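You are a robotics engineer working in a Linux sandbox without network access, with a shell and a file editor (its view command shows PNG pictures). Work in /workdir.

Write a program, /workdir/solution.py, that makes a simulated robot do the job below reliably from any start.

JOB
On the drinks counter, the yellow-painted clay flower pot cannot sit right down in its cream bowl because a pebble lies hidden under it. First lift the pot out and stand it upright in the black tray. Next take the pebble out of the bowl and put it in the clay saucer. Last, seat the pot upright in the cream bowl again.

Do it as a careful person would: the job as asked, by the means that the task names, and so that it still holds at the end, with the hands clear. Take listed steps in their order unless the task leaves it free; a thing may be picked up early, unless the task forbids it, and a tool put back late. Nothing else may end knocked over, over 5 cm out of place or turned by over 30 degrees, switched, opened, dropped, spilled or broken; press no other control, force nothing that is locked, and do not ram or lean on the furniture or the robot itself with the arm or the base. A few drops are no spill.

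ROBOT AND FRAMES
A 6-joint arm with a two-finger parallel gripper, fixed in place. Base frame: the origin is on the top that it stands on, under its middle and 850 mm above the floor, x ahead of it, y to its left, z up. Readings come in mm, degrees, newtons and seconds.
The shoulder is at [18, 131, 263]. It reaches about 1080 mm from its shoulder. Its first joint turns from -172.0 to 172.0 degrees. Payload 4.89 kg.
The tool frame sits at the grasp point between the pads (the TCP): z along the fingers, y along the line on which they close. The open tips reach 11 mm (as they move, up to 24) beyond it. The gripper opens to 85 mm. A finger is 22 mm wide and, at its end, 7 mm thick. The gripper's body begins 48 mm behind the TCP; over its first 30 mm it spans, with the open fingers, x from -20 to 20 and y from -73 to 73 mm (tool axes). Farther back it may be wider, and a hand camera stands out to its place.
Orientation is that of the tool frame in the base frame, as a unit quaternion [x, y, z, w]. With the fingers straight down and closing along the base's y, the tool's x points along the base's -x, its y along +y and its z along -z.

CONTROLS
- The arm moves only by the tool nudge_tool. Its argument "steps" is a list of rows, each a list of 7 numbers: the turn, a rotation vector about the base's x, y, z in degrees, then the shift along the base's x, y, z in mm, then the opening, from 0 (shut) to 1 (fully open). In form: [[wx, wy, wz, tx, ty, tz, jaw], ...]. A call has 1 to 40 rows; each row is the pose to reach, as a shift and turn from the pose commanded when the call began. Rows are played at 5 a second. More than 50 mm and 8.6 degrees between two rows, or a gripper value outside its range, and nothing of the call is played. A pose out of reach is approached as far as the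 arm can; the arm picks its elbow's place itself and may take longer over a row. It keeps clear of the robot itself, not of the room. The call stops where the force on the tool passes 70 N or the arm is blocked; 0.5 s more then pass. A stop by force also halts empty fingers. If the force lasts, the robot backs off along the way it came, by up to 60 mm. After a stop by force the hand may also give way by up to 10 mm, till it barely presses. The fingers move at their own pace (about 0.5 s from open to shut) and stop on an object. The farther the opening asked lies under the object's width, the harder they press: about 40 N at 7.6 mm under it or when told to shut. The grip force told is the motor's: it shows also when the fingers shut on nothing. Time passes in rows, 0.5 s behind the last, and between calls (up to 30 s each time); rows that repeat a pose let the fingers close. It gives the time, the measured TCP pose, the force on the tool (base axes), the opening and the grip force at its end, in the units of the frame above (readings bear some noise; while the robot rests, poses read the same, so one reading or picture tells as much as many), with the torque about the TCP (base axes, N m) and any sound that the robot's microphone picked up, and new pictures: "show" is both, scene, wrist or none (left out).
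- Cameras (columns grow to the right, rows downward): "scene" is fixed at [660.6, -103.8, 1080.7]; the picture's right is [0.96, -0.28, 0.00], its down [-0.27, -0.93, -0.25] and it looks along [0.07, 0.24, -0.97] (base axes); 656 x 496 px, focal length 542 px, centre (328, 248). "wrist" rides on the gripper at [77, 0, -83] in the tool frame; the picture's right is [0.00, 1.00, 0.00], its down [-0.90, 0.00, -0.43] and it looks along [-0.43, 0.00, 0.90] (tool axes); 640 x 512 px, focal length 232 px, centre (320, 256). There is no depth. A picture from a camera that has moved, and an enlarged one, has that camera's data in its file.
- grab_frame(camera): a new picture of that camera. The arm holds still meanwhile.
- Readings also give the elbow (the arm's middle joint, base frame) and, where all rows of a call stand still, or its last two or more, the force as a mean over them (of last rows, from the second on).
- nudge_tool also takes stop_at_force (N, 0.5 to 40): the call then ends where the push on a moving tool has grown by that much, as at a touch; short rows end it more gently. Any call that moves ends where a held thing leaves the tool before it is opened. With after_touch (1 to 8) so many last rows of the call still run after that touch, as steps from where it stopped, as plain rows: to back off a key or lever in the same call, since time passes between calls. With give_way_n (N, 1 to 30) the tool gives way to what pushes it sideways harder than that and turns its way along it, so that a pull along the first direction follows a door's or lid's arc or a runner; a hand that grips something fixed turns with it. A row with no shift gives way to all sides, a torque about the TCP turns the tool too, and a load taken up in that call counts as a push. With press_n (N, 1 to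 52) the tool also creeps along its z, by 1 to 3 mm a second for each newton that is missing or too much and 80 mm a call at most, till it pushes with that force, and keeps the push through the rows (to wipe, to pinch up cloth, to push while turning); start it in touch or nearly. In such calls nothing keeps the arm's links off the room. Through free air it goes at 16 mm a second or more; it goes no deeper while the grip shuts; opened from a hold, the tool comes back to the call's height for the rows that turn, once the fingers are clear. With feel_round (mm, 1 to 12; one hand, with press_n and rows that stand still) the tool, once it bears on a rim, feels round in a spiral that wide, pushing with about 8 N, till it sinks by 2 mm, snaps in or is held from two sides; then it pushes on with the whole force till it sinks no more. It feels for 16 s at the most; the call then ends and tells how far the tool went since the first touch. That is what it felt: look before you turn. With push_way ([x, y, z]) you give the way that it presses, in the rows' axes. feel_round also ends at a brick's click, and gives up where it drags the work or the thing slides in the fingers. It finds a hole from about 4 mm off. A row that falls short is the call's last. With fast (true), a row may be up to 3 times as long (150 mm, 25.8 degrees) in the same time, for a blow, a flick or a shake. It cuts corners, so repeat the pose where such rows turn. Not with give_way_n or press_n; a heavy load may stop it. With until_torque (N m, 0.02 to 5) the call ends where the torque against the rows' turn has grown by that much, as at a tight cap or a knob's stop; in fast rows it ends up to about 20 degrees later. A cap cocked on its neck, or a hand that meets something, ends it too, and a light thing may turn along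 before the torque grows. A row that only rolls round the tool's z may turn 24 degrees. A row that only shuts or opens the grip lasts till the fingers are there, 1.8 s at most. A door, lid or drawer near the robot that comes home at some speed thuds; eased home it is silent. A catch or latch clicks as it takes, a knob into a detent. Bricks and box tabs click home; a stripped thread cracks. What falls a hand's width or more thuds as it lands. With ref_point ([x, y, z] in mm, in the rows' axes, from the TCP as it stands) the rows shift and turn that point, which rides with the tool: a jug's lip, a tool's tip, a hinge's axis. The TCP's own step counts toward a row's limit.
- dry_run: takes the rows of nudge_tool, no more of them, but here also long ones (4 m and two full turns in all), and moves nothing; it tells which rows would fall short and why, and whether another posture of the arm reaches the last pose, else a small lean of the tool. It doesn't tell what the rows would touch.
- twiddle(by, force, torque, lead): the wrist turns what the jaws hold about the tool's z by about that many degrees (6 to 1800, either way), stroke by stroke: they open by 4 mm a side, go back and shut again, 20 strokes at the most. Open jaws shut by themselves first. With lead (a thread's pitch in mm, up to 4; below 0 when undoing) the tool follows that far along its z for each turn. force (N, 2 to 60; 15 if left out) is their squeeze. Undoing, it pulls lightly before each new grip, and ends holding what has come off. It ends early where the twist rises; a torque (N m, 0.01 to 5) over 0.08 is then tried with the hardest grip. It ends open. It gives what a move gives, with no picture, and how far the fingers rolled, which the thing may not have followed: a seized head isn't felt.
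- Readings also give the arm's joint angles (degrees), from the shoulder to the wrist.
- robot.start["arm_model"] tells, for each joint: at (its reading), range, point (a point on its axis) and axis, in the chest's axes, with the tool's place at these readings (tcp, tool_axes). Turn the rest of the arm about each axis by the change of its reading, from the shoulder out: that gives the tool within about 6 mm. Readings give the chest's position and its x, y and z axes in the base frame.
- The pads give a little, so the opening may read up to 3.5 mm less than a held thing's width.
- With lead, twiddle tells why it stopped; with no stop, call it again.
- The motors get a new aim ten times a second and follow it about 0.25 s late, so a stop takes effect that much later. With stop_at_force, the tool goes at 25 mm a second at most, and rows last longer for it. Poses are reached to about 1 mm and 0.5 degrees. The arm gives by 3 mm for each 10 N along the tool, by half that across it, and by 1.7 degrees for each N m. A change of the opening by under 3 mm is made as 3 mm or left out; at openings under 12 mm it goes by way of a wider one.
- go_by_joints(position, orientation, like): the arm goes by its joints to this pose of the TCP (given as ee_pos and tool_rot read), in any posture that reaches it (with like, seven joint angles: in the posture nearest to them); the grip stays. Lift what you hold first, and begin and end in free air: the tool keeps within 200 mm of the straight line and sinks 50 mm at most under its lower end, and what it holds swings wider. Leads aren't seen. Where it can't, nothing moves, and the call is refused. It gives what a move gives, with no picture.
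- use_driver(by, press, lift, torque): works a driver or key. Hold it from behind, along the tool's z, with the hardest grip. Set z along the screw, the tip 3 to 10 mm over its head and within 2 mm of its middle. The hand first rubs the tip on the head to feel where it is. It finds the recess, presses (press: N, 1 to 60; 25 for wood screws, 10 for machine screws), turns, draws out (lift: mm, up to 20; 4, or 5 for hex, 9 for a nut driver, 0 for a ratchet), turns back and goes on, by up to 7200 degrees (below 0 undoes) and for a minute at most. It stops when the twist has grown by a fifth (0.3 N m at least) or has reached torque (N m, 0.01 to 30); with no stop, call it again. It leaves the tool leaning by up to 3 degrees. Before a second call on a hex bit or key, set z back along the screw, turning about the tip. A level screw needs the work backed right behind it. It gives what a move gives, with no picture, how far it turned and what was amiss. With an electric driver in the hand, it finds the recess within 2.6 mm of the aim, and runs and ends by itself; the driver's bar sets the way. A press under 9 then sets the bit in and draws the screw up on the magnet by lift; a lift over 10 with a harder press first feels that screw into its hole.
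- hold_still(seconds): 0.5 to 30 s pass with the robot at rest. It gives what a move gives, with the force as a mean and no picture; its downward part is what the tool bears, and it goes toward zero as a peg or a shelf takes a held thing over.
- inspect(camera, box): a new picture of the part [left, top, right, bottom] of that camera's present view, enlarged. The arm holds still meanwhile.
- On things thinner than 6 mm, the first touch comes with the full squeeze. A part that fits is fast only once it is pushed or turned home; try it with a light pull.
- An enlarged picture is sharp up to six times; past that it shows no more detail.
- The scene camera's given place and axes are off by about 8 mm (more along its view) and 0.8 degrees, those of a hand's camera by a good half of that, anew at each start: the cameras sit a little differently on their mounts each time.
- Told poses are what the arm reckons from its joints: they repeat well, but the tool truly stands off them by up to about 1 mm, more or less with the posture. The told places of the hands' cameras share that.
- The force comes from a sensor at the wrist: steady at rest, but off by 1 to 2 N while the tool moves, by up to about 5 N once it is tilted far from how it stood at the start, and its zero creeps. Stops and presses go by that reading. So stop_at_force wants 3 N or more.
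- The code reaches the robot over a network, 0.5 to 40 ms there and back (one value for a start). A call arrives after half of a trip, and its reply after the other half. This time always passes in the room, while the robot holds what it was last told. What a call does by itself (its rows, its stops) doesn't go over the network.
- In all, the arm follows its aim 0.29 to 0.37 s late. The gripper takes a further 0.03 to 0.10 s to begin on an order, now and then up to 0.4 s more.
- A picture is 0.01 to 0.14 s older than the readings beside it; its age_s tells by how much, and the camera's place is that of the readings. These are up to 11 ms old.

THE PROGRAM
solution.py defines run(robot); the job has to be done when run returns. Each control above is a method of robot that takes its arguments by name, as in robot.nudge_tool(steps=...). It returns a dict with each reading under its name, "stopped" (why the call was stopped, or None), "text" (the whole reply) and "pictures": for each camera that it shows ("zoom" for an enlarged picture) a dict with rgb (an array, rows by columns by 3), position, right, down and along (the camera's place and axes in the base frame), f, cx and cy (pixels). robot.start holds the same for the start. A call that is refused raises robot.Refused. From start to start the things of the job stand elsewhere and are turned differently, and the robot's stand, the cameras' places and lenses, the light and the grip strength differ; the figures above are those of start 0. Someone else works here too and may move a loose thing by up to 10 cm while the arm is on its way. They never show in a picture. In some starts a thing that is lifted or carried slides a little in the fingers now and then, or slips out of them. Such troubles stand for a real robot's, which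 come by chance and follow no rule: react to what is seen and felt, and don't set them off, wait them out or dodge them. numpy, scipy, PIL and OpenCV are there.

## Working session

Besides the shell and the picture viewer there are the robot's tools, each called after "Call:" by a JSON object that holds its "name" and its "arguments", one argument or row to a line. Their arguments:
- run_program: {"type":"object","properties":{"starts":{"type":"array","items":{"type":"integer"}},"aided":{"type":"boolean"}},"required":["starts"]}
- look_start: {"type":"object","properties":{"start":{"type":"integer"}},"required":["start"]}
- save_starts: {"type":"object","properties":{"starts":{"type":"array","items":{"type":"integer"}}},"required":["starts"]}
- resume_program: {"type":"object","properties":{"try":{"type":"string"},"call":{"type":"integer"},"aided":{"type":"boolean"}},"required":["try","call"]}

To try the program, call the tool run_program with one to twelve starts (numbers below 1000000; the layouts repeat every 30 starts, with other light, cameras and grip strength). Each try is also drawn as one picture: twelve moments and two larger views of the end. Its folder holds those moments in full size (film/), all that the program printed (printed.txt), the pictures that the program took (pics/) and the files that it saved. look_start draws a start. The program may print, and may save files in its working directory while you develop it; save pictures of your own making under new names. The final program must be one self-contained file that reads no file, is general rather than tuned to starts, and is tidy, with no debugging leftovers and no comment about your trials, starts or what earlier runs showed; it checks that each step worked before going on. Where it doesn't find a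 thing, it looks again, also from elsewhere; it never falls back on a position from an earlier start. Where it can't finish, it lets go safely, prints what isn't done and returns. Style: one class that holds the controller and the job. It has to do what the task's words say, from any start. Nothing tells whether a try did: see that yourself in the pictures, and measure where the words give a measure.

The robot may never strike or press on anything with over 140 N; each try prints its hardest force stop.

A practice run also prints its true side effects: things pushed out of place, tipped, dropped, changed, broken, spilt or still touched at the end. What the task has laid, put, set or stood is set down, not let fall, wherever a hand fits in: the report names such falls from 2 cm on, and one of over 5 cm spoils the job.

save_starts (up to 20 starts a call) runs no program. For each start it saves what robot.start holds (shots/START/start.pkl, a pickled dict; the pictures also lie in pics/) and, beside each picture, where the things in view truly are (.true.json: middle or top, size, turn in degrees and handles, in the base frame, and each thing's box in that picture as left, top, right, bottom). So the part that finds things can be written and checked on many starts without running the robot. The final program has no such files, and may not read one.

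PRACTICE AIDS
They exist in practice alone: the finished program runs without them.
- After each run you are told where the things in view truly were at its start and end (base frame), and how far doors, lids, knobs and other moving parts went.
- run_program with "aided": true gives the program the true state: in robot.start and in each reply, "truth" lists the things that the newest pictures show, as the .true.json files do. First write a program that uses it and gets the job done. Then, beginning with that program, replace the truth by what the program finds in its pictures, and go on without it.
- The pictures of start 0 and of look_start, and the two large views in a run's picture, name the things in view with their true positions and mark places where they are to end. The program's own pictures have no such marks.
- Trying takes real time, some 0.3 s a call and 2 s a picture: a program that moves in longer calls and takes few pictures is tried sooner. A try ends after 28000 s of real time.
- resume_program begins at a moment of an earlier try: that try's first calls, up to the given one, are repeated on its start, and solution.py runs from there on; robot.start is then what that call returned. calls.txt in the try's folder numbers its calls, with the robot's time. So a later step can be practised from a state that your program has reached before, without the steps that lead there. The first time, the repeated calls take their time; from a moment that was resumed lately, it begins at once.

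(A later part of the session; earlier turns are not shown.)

Call:
{"name": "run_program", "arguments": {
  "starts": [160,161,162,163,164,165,166,167,168,169]
}}

```text
start 160: the program ran to its end; ended at 156 s after 89 calls; force stops 0; side effects: none; picture: runs/030_start160/film.png
truly, at the start (base frame, mm): painted flower pot middle [723.0, 79.0, 107.0], turned -89.0 degrees; soil block tray middle [392.0, 20.0, 43.0], turned 157.0 degrees; large clay saucer middle [951.0, 121.0, 41.0], turned 80.0 degrees; snack bowl middle [742.0, 80.0, 61.0], turned -90.0 degrees; kettle lid middle [855.0, -211.0, 245.0], turned to -0.0 degrees (shut 0.0, open 82.0); kettle middle [827.0, -210.0, 144.0], turned -180.0 degrees
truly, at the end (base frame, mm): painted flower pot middle [742.0, 81.0, 88.0], turned -92.0 degrees; soil block tray middle [392.0, 20.0, 43.0], turned 157.0 degrees; painted pebble middle [949.0, 123.0, 48.0], turned -71.0 degrees; large clay saucer middle [951.0, 121.0, 41.0], turned 80.0 degrees; snack bowl middle [741.0, 80.0, 61.0], turned -91.0 degrees; kettle lid middle [855.0, -211.0, 245.0], turned to -0.0 degrees (shut 0.0, open 82.0); kettle switch middle [803.0, -113.0, 68.0], turned to 0.0 degrees (shut 0.0, open 14.0); kettle middle [827.0, -210.0, 144.0], turned -180.0 degrees
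truly, parts that move: kettle lid turns from 0 (shut) to 82 (open) degrees: -0 at the start, -0 to -0 on the way, -0 at the end; kettle switch turns from 0 (shut) to 14 (open) degrees: 0 at the start, 0 to 0 on the way, 0 at the end; drink mats drawer slides from 0 (shut) to 330 (open) mm: 0 at the start, 0 to 0 on the way, 0 at the end
Done: the pebble lies in the saucer and the pot sits upright in the bowl.

start 161: the program ran to its end; ended at 162 s after 93 calls; force stops 0; side effects: none; picture: runs/030_start161/film.png
truly, at the start (base frame, mm): painted flower pot middle [870.0, 79.0, 107.0], turned -89.0 degrees; soil block tray middle [559.0, 89.0, 43.0], turned -43.0 degrees; large clay saucer middle [1112.0, 80.0, 41.0], turned -27.0 degrees; snack bowl middle [889.0, 80.0, 61.0], turned -90.0 degrees
truly, at the end (base frame, mm): painted flower pot middle [886.0, 82.0, 88.0], turned -95.0 degrees; soil block tray middle [559.0, 89.0, 43.0], turned -43.0 degrees; painted pebble middle [1112.0, 83.0, 48.0], turned -9.0 degrees; large clay saucer middle [1112.0, 80.0, 41.0], turned -27.0 degrees; snack bowl middle [887.0, 82.0, 61.0], turned -91.0 degrees; popcorn maker switch middle [1014.0, -204.0, 163.0], turned to -0.0 degrees (shut 0.0, open 44.0); spoons drawer middle [1050.0, 36.0, -93.0], slid to 0.0 (shut 0.0, open 330.0)
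truly, parts that move: kettle lid turns from 0 (shut) to 82 (open) degrees: -0 at the start, -0 to -0 on the way, -0 at the end; popcorn maker switch turns from 0 (shut) to 44 (open) degrees: -0 at the start, -0 to -0 on the way, -0 at the end; kettle switch turns from 0 (shut) to 14 (open) degrees: 0 at the start, 0 to 0 on the way, 0 at the end; spoons drawer slides from 0 (shut) to 330 (open) mm: 0 at the start, 0 to 0 on the way, 0 at the end; drink mats drawer slides from 0 (shut) to 330 (open) mm: 0 at the start, 0 to 0 on the way, 0 at the end
Done: the pebble lies in the saucer and the pot sits upright in the bowl.

start 162: the program ran to its end; ended at 162 s after 92 calls; force stops 0; side effects: none; picture: runs/030_start162/film.png
truly, at the start (base frame, mm): painted flower pot middle [659.0, -547.0, 107.0], turned -134.0 degrees; soil block tray middle [453.0, -335.0, 43.0], turned -162.0 degrees; large clay saucer middle [876.0, -642.0, 41.0], turned 53.0 degrees; snack bowl middle [673.0, -560.0, 61.0], turned -135.0 degrees
truly, at the end (base frame, mm): painted flower pot middle [671.0, -559.0, 88.0], turned -146.0 degrees; soil block tray middle [453.0, -336.0, 43.0], turned -163.0 degrees; painted pebble middle [879.0, -644.0, 48.0], turned -56.0 degrees; large clay saucer middle [876.0, -642.0, 41.0], turned 53.0 degrees; snack bowl middle [672.0, -560.0, 61.0], turned -137.0 degrees; popcorn maker switch middle [573.0, -861.0, 163.0], turned to -0.0 degrees (shut 0.0, open 44.0); spoons drawer middle [768.0, -717.0, -93.0], slid to 0.0 (shut 0.0, open 330.0)
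truly, parts that move: kettle lid turns from 0 (shut) to 82 (open) degrees: -0 at the start, -0 to -0 on the way, -0 at the end; kettle switch turns from 0 (shut) to 14 (open) degrees: 0 at the start, 0 to 0 on the way, 0 at the end; popcorn maker switch turns from 0 (shut) to 44 (open) degrees: -0 at the start, -0 to -0 on the way, -0 at the end; spoons drawer slides from 0 (shut) to 330 (open) mm: 0 at the start, 0 to 0 on the way, 0 at the end; drink mats drawer slides from 0 (shut) to 330 (open) mm: 0 at the start, 0 to 0 on the way, 0 at the end
Done: the pebble lies in the saucer and the pot sits upright in the bowl.

start 163: the program ran to its end; ended at 158 s after 89 calls; force stops 0; side effects: none; picture: runs/030_start163/film.png
truly, at the start (base frame, mm): painted flower pot middle [739.0, 79.0, 107.0], turned -89.0 degrees; soil block tray middle [366.0, 43.0, 43.0], turned -176.0 degrees; large clay saucer middle [1008.0, -53.0, 41.0], turned -78.0 degrees; snack bowl middle [758.0, 80.0, 61.0], turned -90.0 degrees; kettle lid middle [754.0, -211.0, 245.0], turned to -0.0 degrees (shut 0.0, open 82.0); kettle switch middle [702.0, -114.0, 68.0], turned to 0.0 degrees (shut 0.0, open 14.0); kettle middle [726.0, -210.0, 144.0], turned 180.0 degrees
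truly, at the end (base frame, mm): painted flower pot middle [756.0, 79.0, 88.0], turned -95.0 degrees; soil block tray middle [366.0, 43.0, 43.0], turned -176.0 degrees; painted pebble middle [1012.0, -55.0, 48.0], turned -75.0 degrees; large clay saucer middle [1008.0, -53.0, 41.0], turned -78.0 degrees; snack bowl middle [756.0, 79.0, 61.0], turned -92.0 degrees; popcorn maker switch middle [1064.0, -204.0, 163.0], turned to -0.0 degrees (shut 0.0, open 44.0); kettle lid middle [754.0, -211.0, 245.0], turned to -0.0 degrees (shut 0.0, open 82.0); kettle middle [726.0, -210.0, 144.0], turned 180.0 degrees; kettle switch middle [702.0, -114.0, 68.0], turned to 0.0 degrees (shut 0.0, open 14.0); kettle base middle [758.0, -210.0, 42.0], turned 180.0 degrees; spoons drawer middle [1100.0, 36.0, -93.0], slid to 0.0 (shut 0.0, open 330.0)
truly, parts that move: kettle lid turns from 0 (shut) to 82 (open) degrees: -0 at the start, -0 to -0 on the way, -0 at the end; kettle switch turns from 0 (shut) to 14 (open) degrees: 0 at the start, 0 to 0 on the way, 0 at the end; popcorn maker switch turns from 0 (shut) to 44 (open) degrees: -0 at the start, -0 to -0 on the way, -0 at the end; spoons drawer slides from 0 (shut) to 330 (open) mm: 0 at the start, 0 to 0 on the way, 0 at the end; drink mats drawer slides from 0 (shut) to 330 (open) mm: 0 at the start, 0 to 0 on the way, 0 at the end
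Done: the pebble lies in the saucer and the pot sits upright in the bowl.

start 164: the program ran to its end; ended at 170 s after 92 calls; force stops 0; side effects: none; picture: runs/030_start164/film.png
truly, at the start (base frame, mm): painted flower pot middle [621.0, -512.0, 107.0], turned -134.0 degrees; soil block tray middle [272.0, -348.0, 43.0], turned 175.0 degrees; large clay saucer middle [859.0, -677.0, 41.0], turned -110.0 degrees; snack bowl middle [635.0, -525.0, 61.0], turned -135.0 degrees; patio heater dial middle [177.0, -735.0, 425.0], turned to -0.0 degrees (shut 0.0, open 140.0); kettle lid middle [420.0, -647.0, 245.0], turned to -0.0 degrees (shut 0.0, open 82.0); kettle middle [401.0, -627.0, 144.0], turned 135.0 degrees; festoon dimmer dial middle [255.0, -813.0, 425.0], turned to -0.0 degrees (shut 0.0, open 140.0); kettle switch middle [452.0, -542.0, 68.0], turned to 0.0 degrees (shut 0.0, open 14.0); kettle base middle [423.0, -649.0, 42.0], turned 135.0 degrees
truly, at the end (base frame, mm): painted flower pot middle [634.0, -523.0, 88.0], turned -140.0 degrees; soil block tray middle [272.0, -348.0, 43.0], turned 175.0 degrees; painted pebble middle [860.0, -678.0, 48.0], turned -60.0 degrees; large clay saucer middle [859.0, -677.0, 41.0], turned -110.0 degrees; snack bowl middle [634.0, -523.0, 61.0], turned -138.0 degrees; popcorn maker switch middle [644.0, -861.0, 163.0], turned to -0.0 degrees (shut 0.0, open 44.0); kettle lid middle [420.0, -647.0, 245.0], turned to -0.0 degrees (shut 0.0, open 82.0)
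truly, parts that move: patio heater dial turns from 0 (shut) to 140 (open) degrees: -0 at the start, -0 to -0 on the way, -0 at the end; kettle lid turns from 0 (shut) to 82 (open) degrees: -0 at the start, -0 to -0 on the way, -0 at the end; festoon dimmer dial turns from 0 (shut) to 140 (open) degrees: -0 at the start, -0 to -0 on the way, -0 at the end; kettle switch turns from 0 (shut) to 14 (open) degrees: 0 at the start, 0 to 0 on the way, 0 at the end; popcorn maker switch turns from 0 (shut) to 44 (open) degrees: -0 at the start, -0 to -0 on the way, -0 at the end
Done: the pebble lies in the saucer and the pot sits upright in the bowl.

start 165: the program ran to its end; ended at 158 s after 90 calls; force stops 0; side effects: none; picture: runs/030_start165/film.png
truly, at the start (base frame, mm): painted flower pot middle [677.0, 79.0, 107.0], turned -89.0 degrees; soil block tray middle [435.0, -108.0, 43.0], turned 61.0 degrees; large clay saucer middle [968.0, 12.0, 41.0], turned -45.0 degrees; snack bowl middle [696.0, 80.0, 61.0], turned -90.0 degrees
truly, at the end (base frame, mm): painted flower pot middle [695.0, 82.0, 88.0], turned -95.0 degrees; soil block tray middle [435.0, -108.0, 43.0], turned 61.0 degrees; painted pebble middle [967.0, 11.0, 48.0], turned -72.0 degrees; large clay saucer middle [968.0, 12.0, 41.0], turned -45.0 degrees; snack bowl middle [695.0, 81.0, 61.0], turned -91.0 degrees; kettle lid middle [804.0, -211.0, 245.0], turned to -0.0 degrees (shut 0.0, open 82.0); kettle switch middle [752.0, -114.0, 68.0], turned to 0.0 degrees (shut 0.0, open 14.0); popcorn maker switch middle [1114.0, -204.0, 163.0], turned to -0.0 degrees (shut 0.0, open 44.0); kettle middle [776.0, -210.0, 144.0], turned 180.0 degrees;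 kettle base middle [808.0, -210.0, 42.0], turned 180.0 degrees
truly, parts that move: kettle lid turns from 0 (shut) to 82 (open) degrees: -0 at the start, -0 to -0 on the way, -0 at the end; kettle switch turns from 0 (shut) to 14 (open) degrees: 0 at the start, 0 to 0 on the way, 0 at the end; drink mats drawer slides from 0 (shut) to 330 (open) mm: 0 at the start, 0 to 0 on the way, 0 at the end; popcorn maker switch turns from 0 (shut) to 44 (open) degrees: -0 at the start, -0 to -0 on the way, -0 at the end; spoons drawer slides from 0 (shut) to 330 (open) mm: 0 at the start, 0 to 0 on the way, 0 at the end; patio heater dial turns from 0 (shut) to 140 (open) degrees: -0 at the start, -0 to -0 on the way, -0 at the end; festoon dimmer dial turns from 0 (shut) to 140 (open) degrees: -0 at the start, -0 to -0 on the way, -0 at the end
Done: the pebble lies in the saucer and the pot sits upright in the bowl.

start 166: the program ran to its end; ended at 166 s after 90 calls; force stops 0; side effects: none; picture: runs/030_start166/film.png
truly, at the start (base frame, mm): painted flower pot middle [564.0, -497.0, 107.0], turned -134.0 degrees; soil block tray middle [255.0, -306.0, 43.0], turned -65.0 degrees; large clay saucer middle [800.0, -706.0, 41.0], turned -51.0 degrees; snack bowl middle [578.0, -510.0, 61.0], turned -135.0 degrees
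truly, at the end (base frame, mm): painted flower pot middle [579.0, -511.0, 88.0], turned -144.0 degrees; soil block tray middle [255.0, -306.0, 43.0], turned -65.0 degrees; painted pebble middle [800.0, -708.0, 48.0], turned -63.0 degrees; large clay saucer middle [800.0, -706.0, 41.0], turned -51.0 degrees; snack bowl middle [578.0, -510.0, 61.0], turned -135.0 degrees; popcorn maker switch middle [573.0, -861.0, 163.0], turned to -0.0 degrees (shut 0.0, open 44.0); kettle lid middle [349.0, -647.0, 245.0], turned to -0.0 degrees (shut 0.0, open 82.0); spoons drawer middle [768.0, -717.0, -93.0], slid to 0.0 (shut 0.0, open 330.0)
truly, parts that move: kettle lid turns from 0 (shut) to 82 (open) degrees: -0 at the start, -0 to -0 on the way, -0 at the end; kettle switch turns from 0 (shut) to 14 (open) degrees: 0 at the start, 0 to 0 on the way, 0 at the end; popcorn maker switch turns from 0 (shut) to 44 (open) degrees: -0 at the start, -0 to -0 on the way, -0 at the end; spoons drawer slides from 0 (shut) to 330 (open) mm: 0 at the start, 0 to 0 on the way, 0 at the end
Done: the pebble lies in the saucer and the pot sits upright in the bowl.

start 167: the program ran to its end; ended at 177 s after 104 calls; force stops 0; side effects: none; picture: runs/030_start167/film.png
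truly, at the start (base frame, mm): painted flower pot middle [768.0, 79.0, 107.0], turned -89.0 degrees; soil block tray middle [509.0, 74.0, 43.0], turned 107.0 degrees; painted pebble middle [788.0, 81.0, 46.0], turned -89.0 degrees; large clay saucer middle [1003.0, 35.0, 41.0], turned 154.0 degrees; snack bowl middle [787.0, 80.0, 61.0], turned -90.0 degrees; kettle lid middle [754.0, -211.0, 245.0], turned to -0.0 degrees (shut 0.0, open 82.0); kettle switch middle [702.0, -114.0, 68.0], turned to 0.0 degrees (shut 0.0, open 14.0)
truly, at the end (base frame, mm): painted flower pot middle [788.0, 75.0, 88.0], turned -95.0 degrees; soil block tray middle [509.0, 74.0, 43.0], turned 107.0 degrees; painted pebble middle [1001.0, 36.0, 48.0], turned -49.0 degrees; large clay saucer middle [1003.0, 35.0, 41.0], turned 154.0 degrees; snack bowl middle [788.0, 76.0, 61.0], turned -91.0 degrees; popcorn maker switch middle [1064.0, -204.0, 163.0], turned to -0.0 degrees (shut 0.0, open 44.0); kettle lid middle [754.0, -211.0, 245.0], turned to -0.0 degrees (shut 0.0, open 82.0); kettle switch middle [702.0, -114.0, 68.0], turned to 0.0 degrees (shut 0.0, open 14.0); kettle middle [726.0, -210.0, 144.0], turned 180.0 degrees; kettle base middle [758.0, -210.0, 42.0], turned 180.0 degrees; spoons drawer middle [1100.0, 36.0, -93.0], slid to 0.0 (shut 0.0, open 330.0)
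truly, parts that move: kettle lid turns from 0 (shut) to 82 (open) degrees: -0 at the start, -0 to -0 on the way, -0 at the end; kettle switch turns from 0 (shut) to 14 (open) degrees: 0 at the start, 0 to 0 on the way, 0 at the end; drink mats drawer slides from 0 (shut) to 330 (open) mm: 0 at the start, 0 to 0 on the way, 0 at the end; popcorn maker switch turns from 0 (shut) to 44 (open) degrees: -0 at the start, -0 to -0 on the way, -0 at the end; spoons drawer slides from 0 (shut) to 330 (open) mm: 0 at the start, 0 to 0 on the way, 0 at the end
Setback: the pebble slipped out of the fingers
Done: the pebble lies in the saucer and the pot sits upright in the bowl.

start 168: the program ran to its end; ended at 164 s after 90 calls; force stops 0; side effects: none; picture: runs/030_start168/film.png
truly, at the start (base frame, mm): painted flower pot middle [744.0, 79.0, 107.0], turned -89.0 degrees; soil block tray middle [474.0, 95.0, 43.0], turned -83.0 degrees; large clay saucer middle [1109.0, 149.0, 41.0], turned -88.0 degrees; snack bowl middle [763.0, 80.0, 61.0], turned -90.0 degrees
truly, at the end (base frame, mm): painted flower pot middle [761.0, 81.0, 88.0], turned -95.0 degrees; soil block tray middle [474.0, 95.0, 43.0], turned -83.0 degrees; painted pebble middle [1104.0, 151.0, 48.0], turned -19.0 degrees; large clay saucer middle [1109.0, 149.0, 41.0], turned -88.0 degrees; snack bowl middle [761.0, 80.0, 61.0], turned -92.0 degrees; kettle lid middle [854.0, -211.0, 245.0], turned to -0.0 degrees (shut 0.0, open 82.0); popcorn maker switch middle [1164.0, -204.0, 163.0], turned to -0.0 degrees (shut 0.0, open 44.0); kettle switch middle [802.0, -114.0, 68.0], turned to 0.0 degrees (shut 0.0, open 14.0)
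truly, parts that move: kettle lid turns from 0 (shut) to 82 (open) degrees: -0 at the start, -0 to -0 on the way, -0 at the end; kettle switch turns from 0 (shut) to 14 (open) degrees: 0 at the start, 0 to 0 on the way, 0 at the end; drink mats drawer slides from 0 (shut) to 330 (open) mm: 0 at the start, 0 to 0 on the way, 0 at the end; popcorn maker switch turns from 0 (shut) to 44 (open) degrees: -0 at the start, -0 to -0 on the way, -0 at the end; spoons drawer slides from 0 (shut) to 330 (open) mm: 0 at the start, 0 to 0 on the way, 0 at the end
Done: the pebble lies in the saucer and the pot sits upright in the bowl.

start 169: the program ran to its end; ended at 161 s after 91 calls; force stops 0; side effects: none; picture: runs/030_start169/film.png
truly, at the start (base frame, mm): painted flower pot middle [717.0, -463.0, 107.0], turned -134.0 degrees; soil block tray middle [541.0, -250.0, 43.0], turned 174.0 degrees; large clay saucer middle [897.0, -625.0, 41.0], turned 141.0 degrees; snack bowl middle [731.0, -476.0, 61.0], turned -135.0 degrees; kettle lid middle [420.0, -576.0, 245.0], turned to -0.0 degrees (shut 0.0, open 82.0); kettle middle [401.0, -556.0, 144.0], turned 135.0 degrees; kettle base middle [423.0, -578.0, 42.0], turned 135.0 degrees
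truly, at the end (base frame, mm): painted flower pot middle [729.0, -475.0, 88.0], turned -138.0 degrees; soil block tray middle [541.0, -250.0, 43.0], turned 174.0 degrees; painted pebble middle [894.0, -625.0, 48.0], turned -61.0 degrees; large clay saucer middle [897.0, -625.0, 41.0], turned 141.0 degrees; snack bowl middle [730.0, -476.0, 61.0], turned -137.0 degrees; popcorn maker switch middle [644.0, -790.0, 163.0], turned to -0.0 degrees (shut 0.0, open 44.0); spoons drawer middle [839.0, -646.0, -93.0], slid to 0.0 (shut 0.0, open 330.0)
truly, parts that move: kettle lid turns from 0 (shut) to 82 (open) degrees: -0 at the start, -0 to -0 on the way, -0 at the end; kettle switch turns from 0 (shut) to 14 (open) degrees: 0 at the start, 0 to 0 on the way, 0 at the end; popcorn maker switch turns from 0 (shut) to 44 (open) degrees: -0 at the start, -0 to -0 on the way, -0 at the end; spoons drawer slides from 0 (shut) to 330 (open) mm: 0 at the start, 0 to 0 on the way, 0 at the end; drink mats drawer slides from 0 (shut) to 330 (open) mm: 0 at the start, 0 to 0 on the way, 0 at the end
Done: the pebble lies in the saucer and the pot sits upright in the bowl.
```

```bash
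cd /workdir && cmp solution.py my/final_v2.py && echo same
```

```text
same
```

```bash
cd /workdir && python3 - <<'E'
import glob,cv2,numpy as np
fs=sorted(glob.glob('runs/030_start167/pics/*_wrist.png'))
sel=[f for f in fs if 44<=int(f[-13:-10])<=95][:9]+fs[-3:-2]
ims=[]
for f in sel:
    im=cv2.resize(cv2.imread(f)[40:400,100:540],(264,216)); cv2.putText(im,f[-13:-10],(5,22),0,0.6,(0,255,255),2); ims.append(im)
while len(ims)%5: ims.append(0*ims[0])
cv2.imwrite('my/s167.png',np.vstack([np.hstack(ims[i:i+5]) for i in range(0,len(ims),5)]))
E
cmp solution.py runs/030_start167/solution.py && echo "tested file = solution.py"; grep -c "open(\|truth\|pickle" solution.py
```

```text
tested file = solution.py
0
```

View /workdir/my/s167.png

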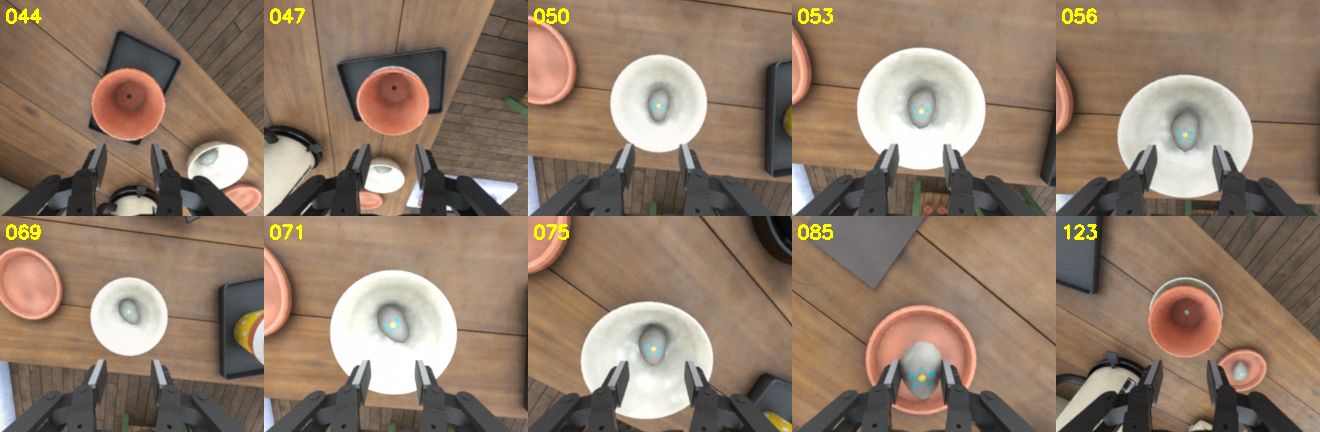

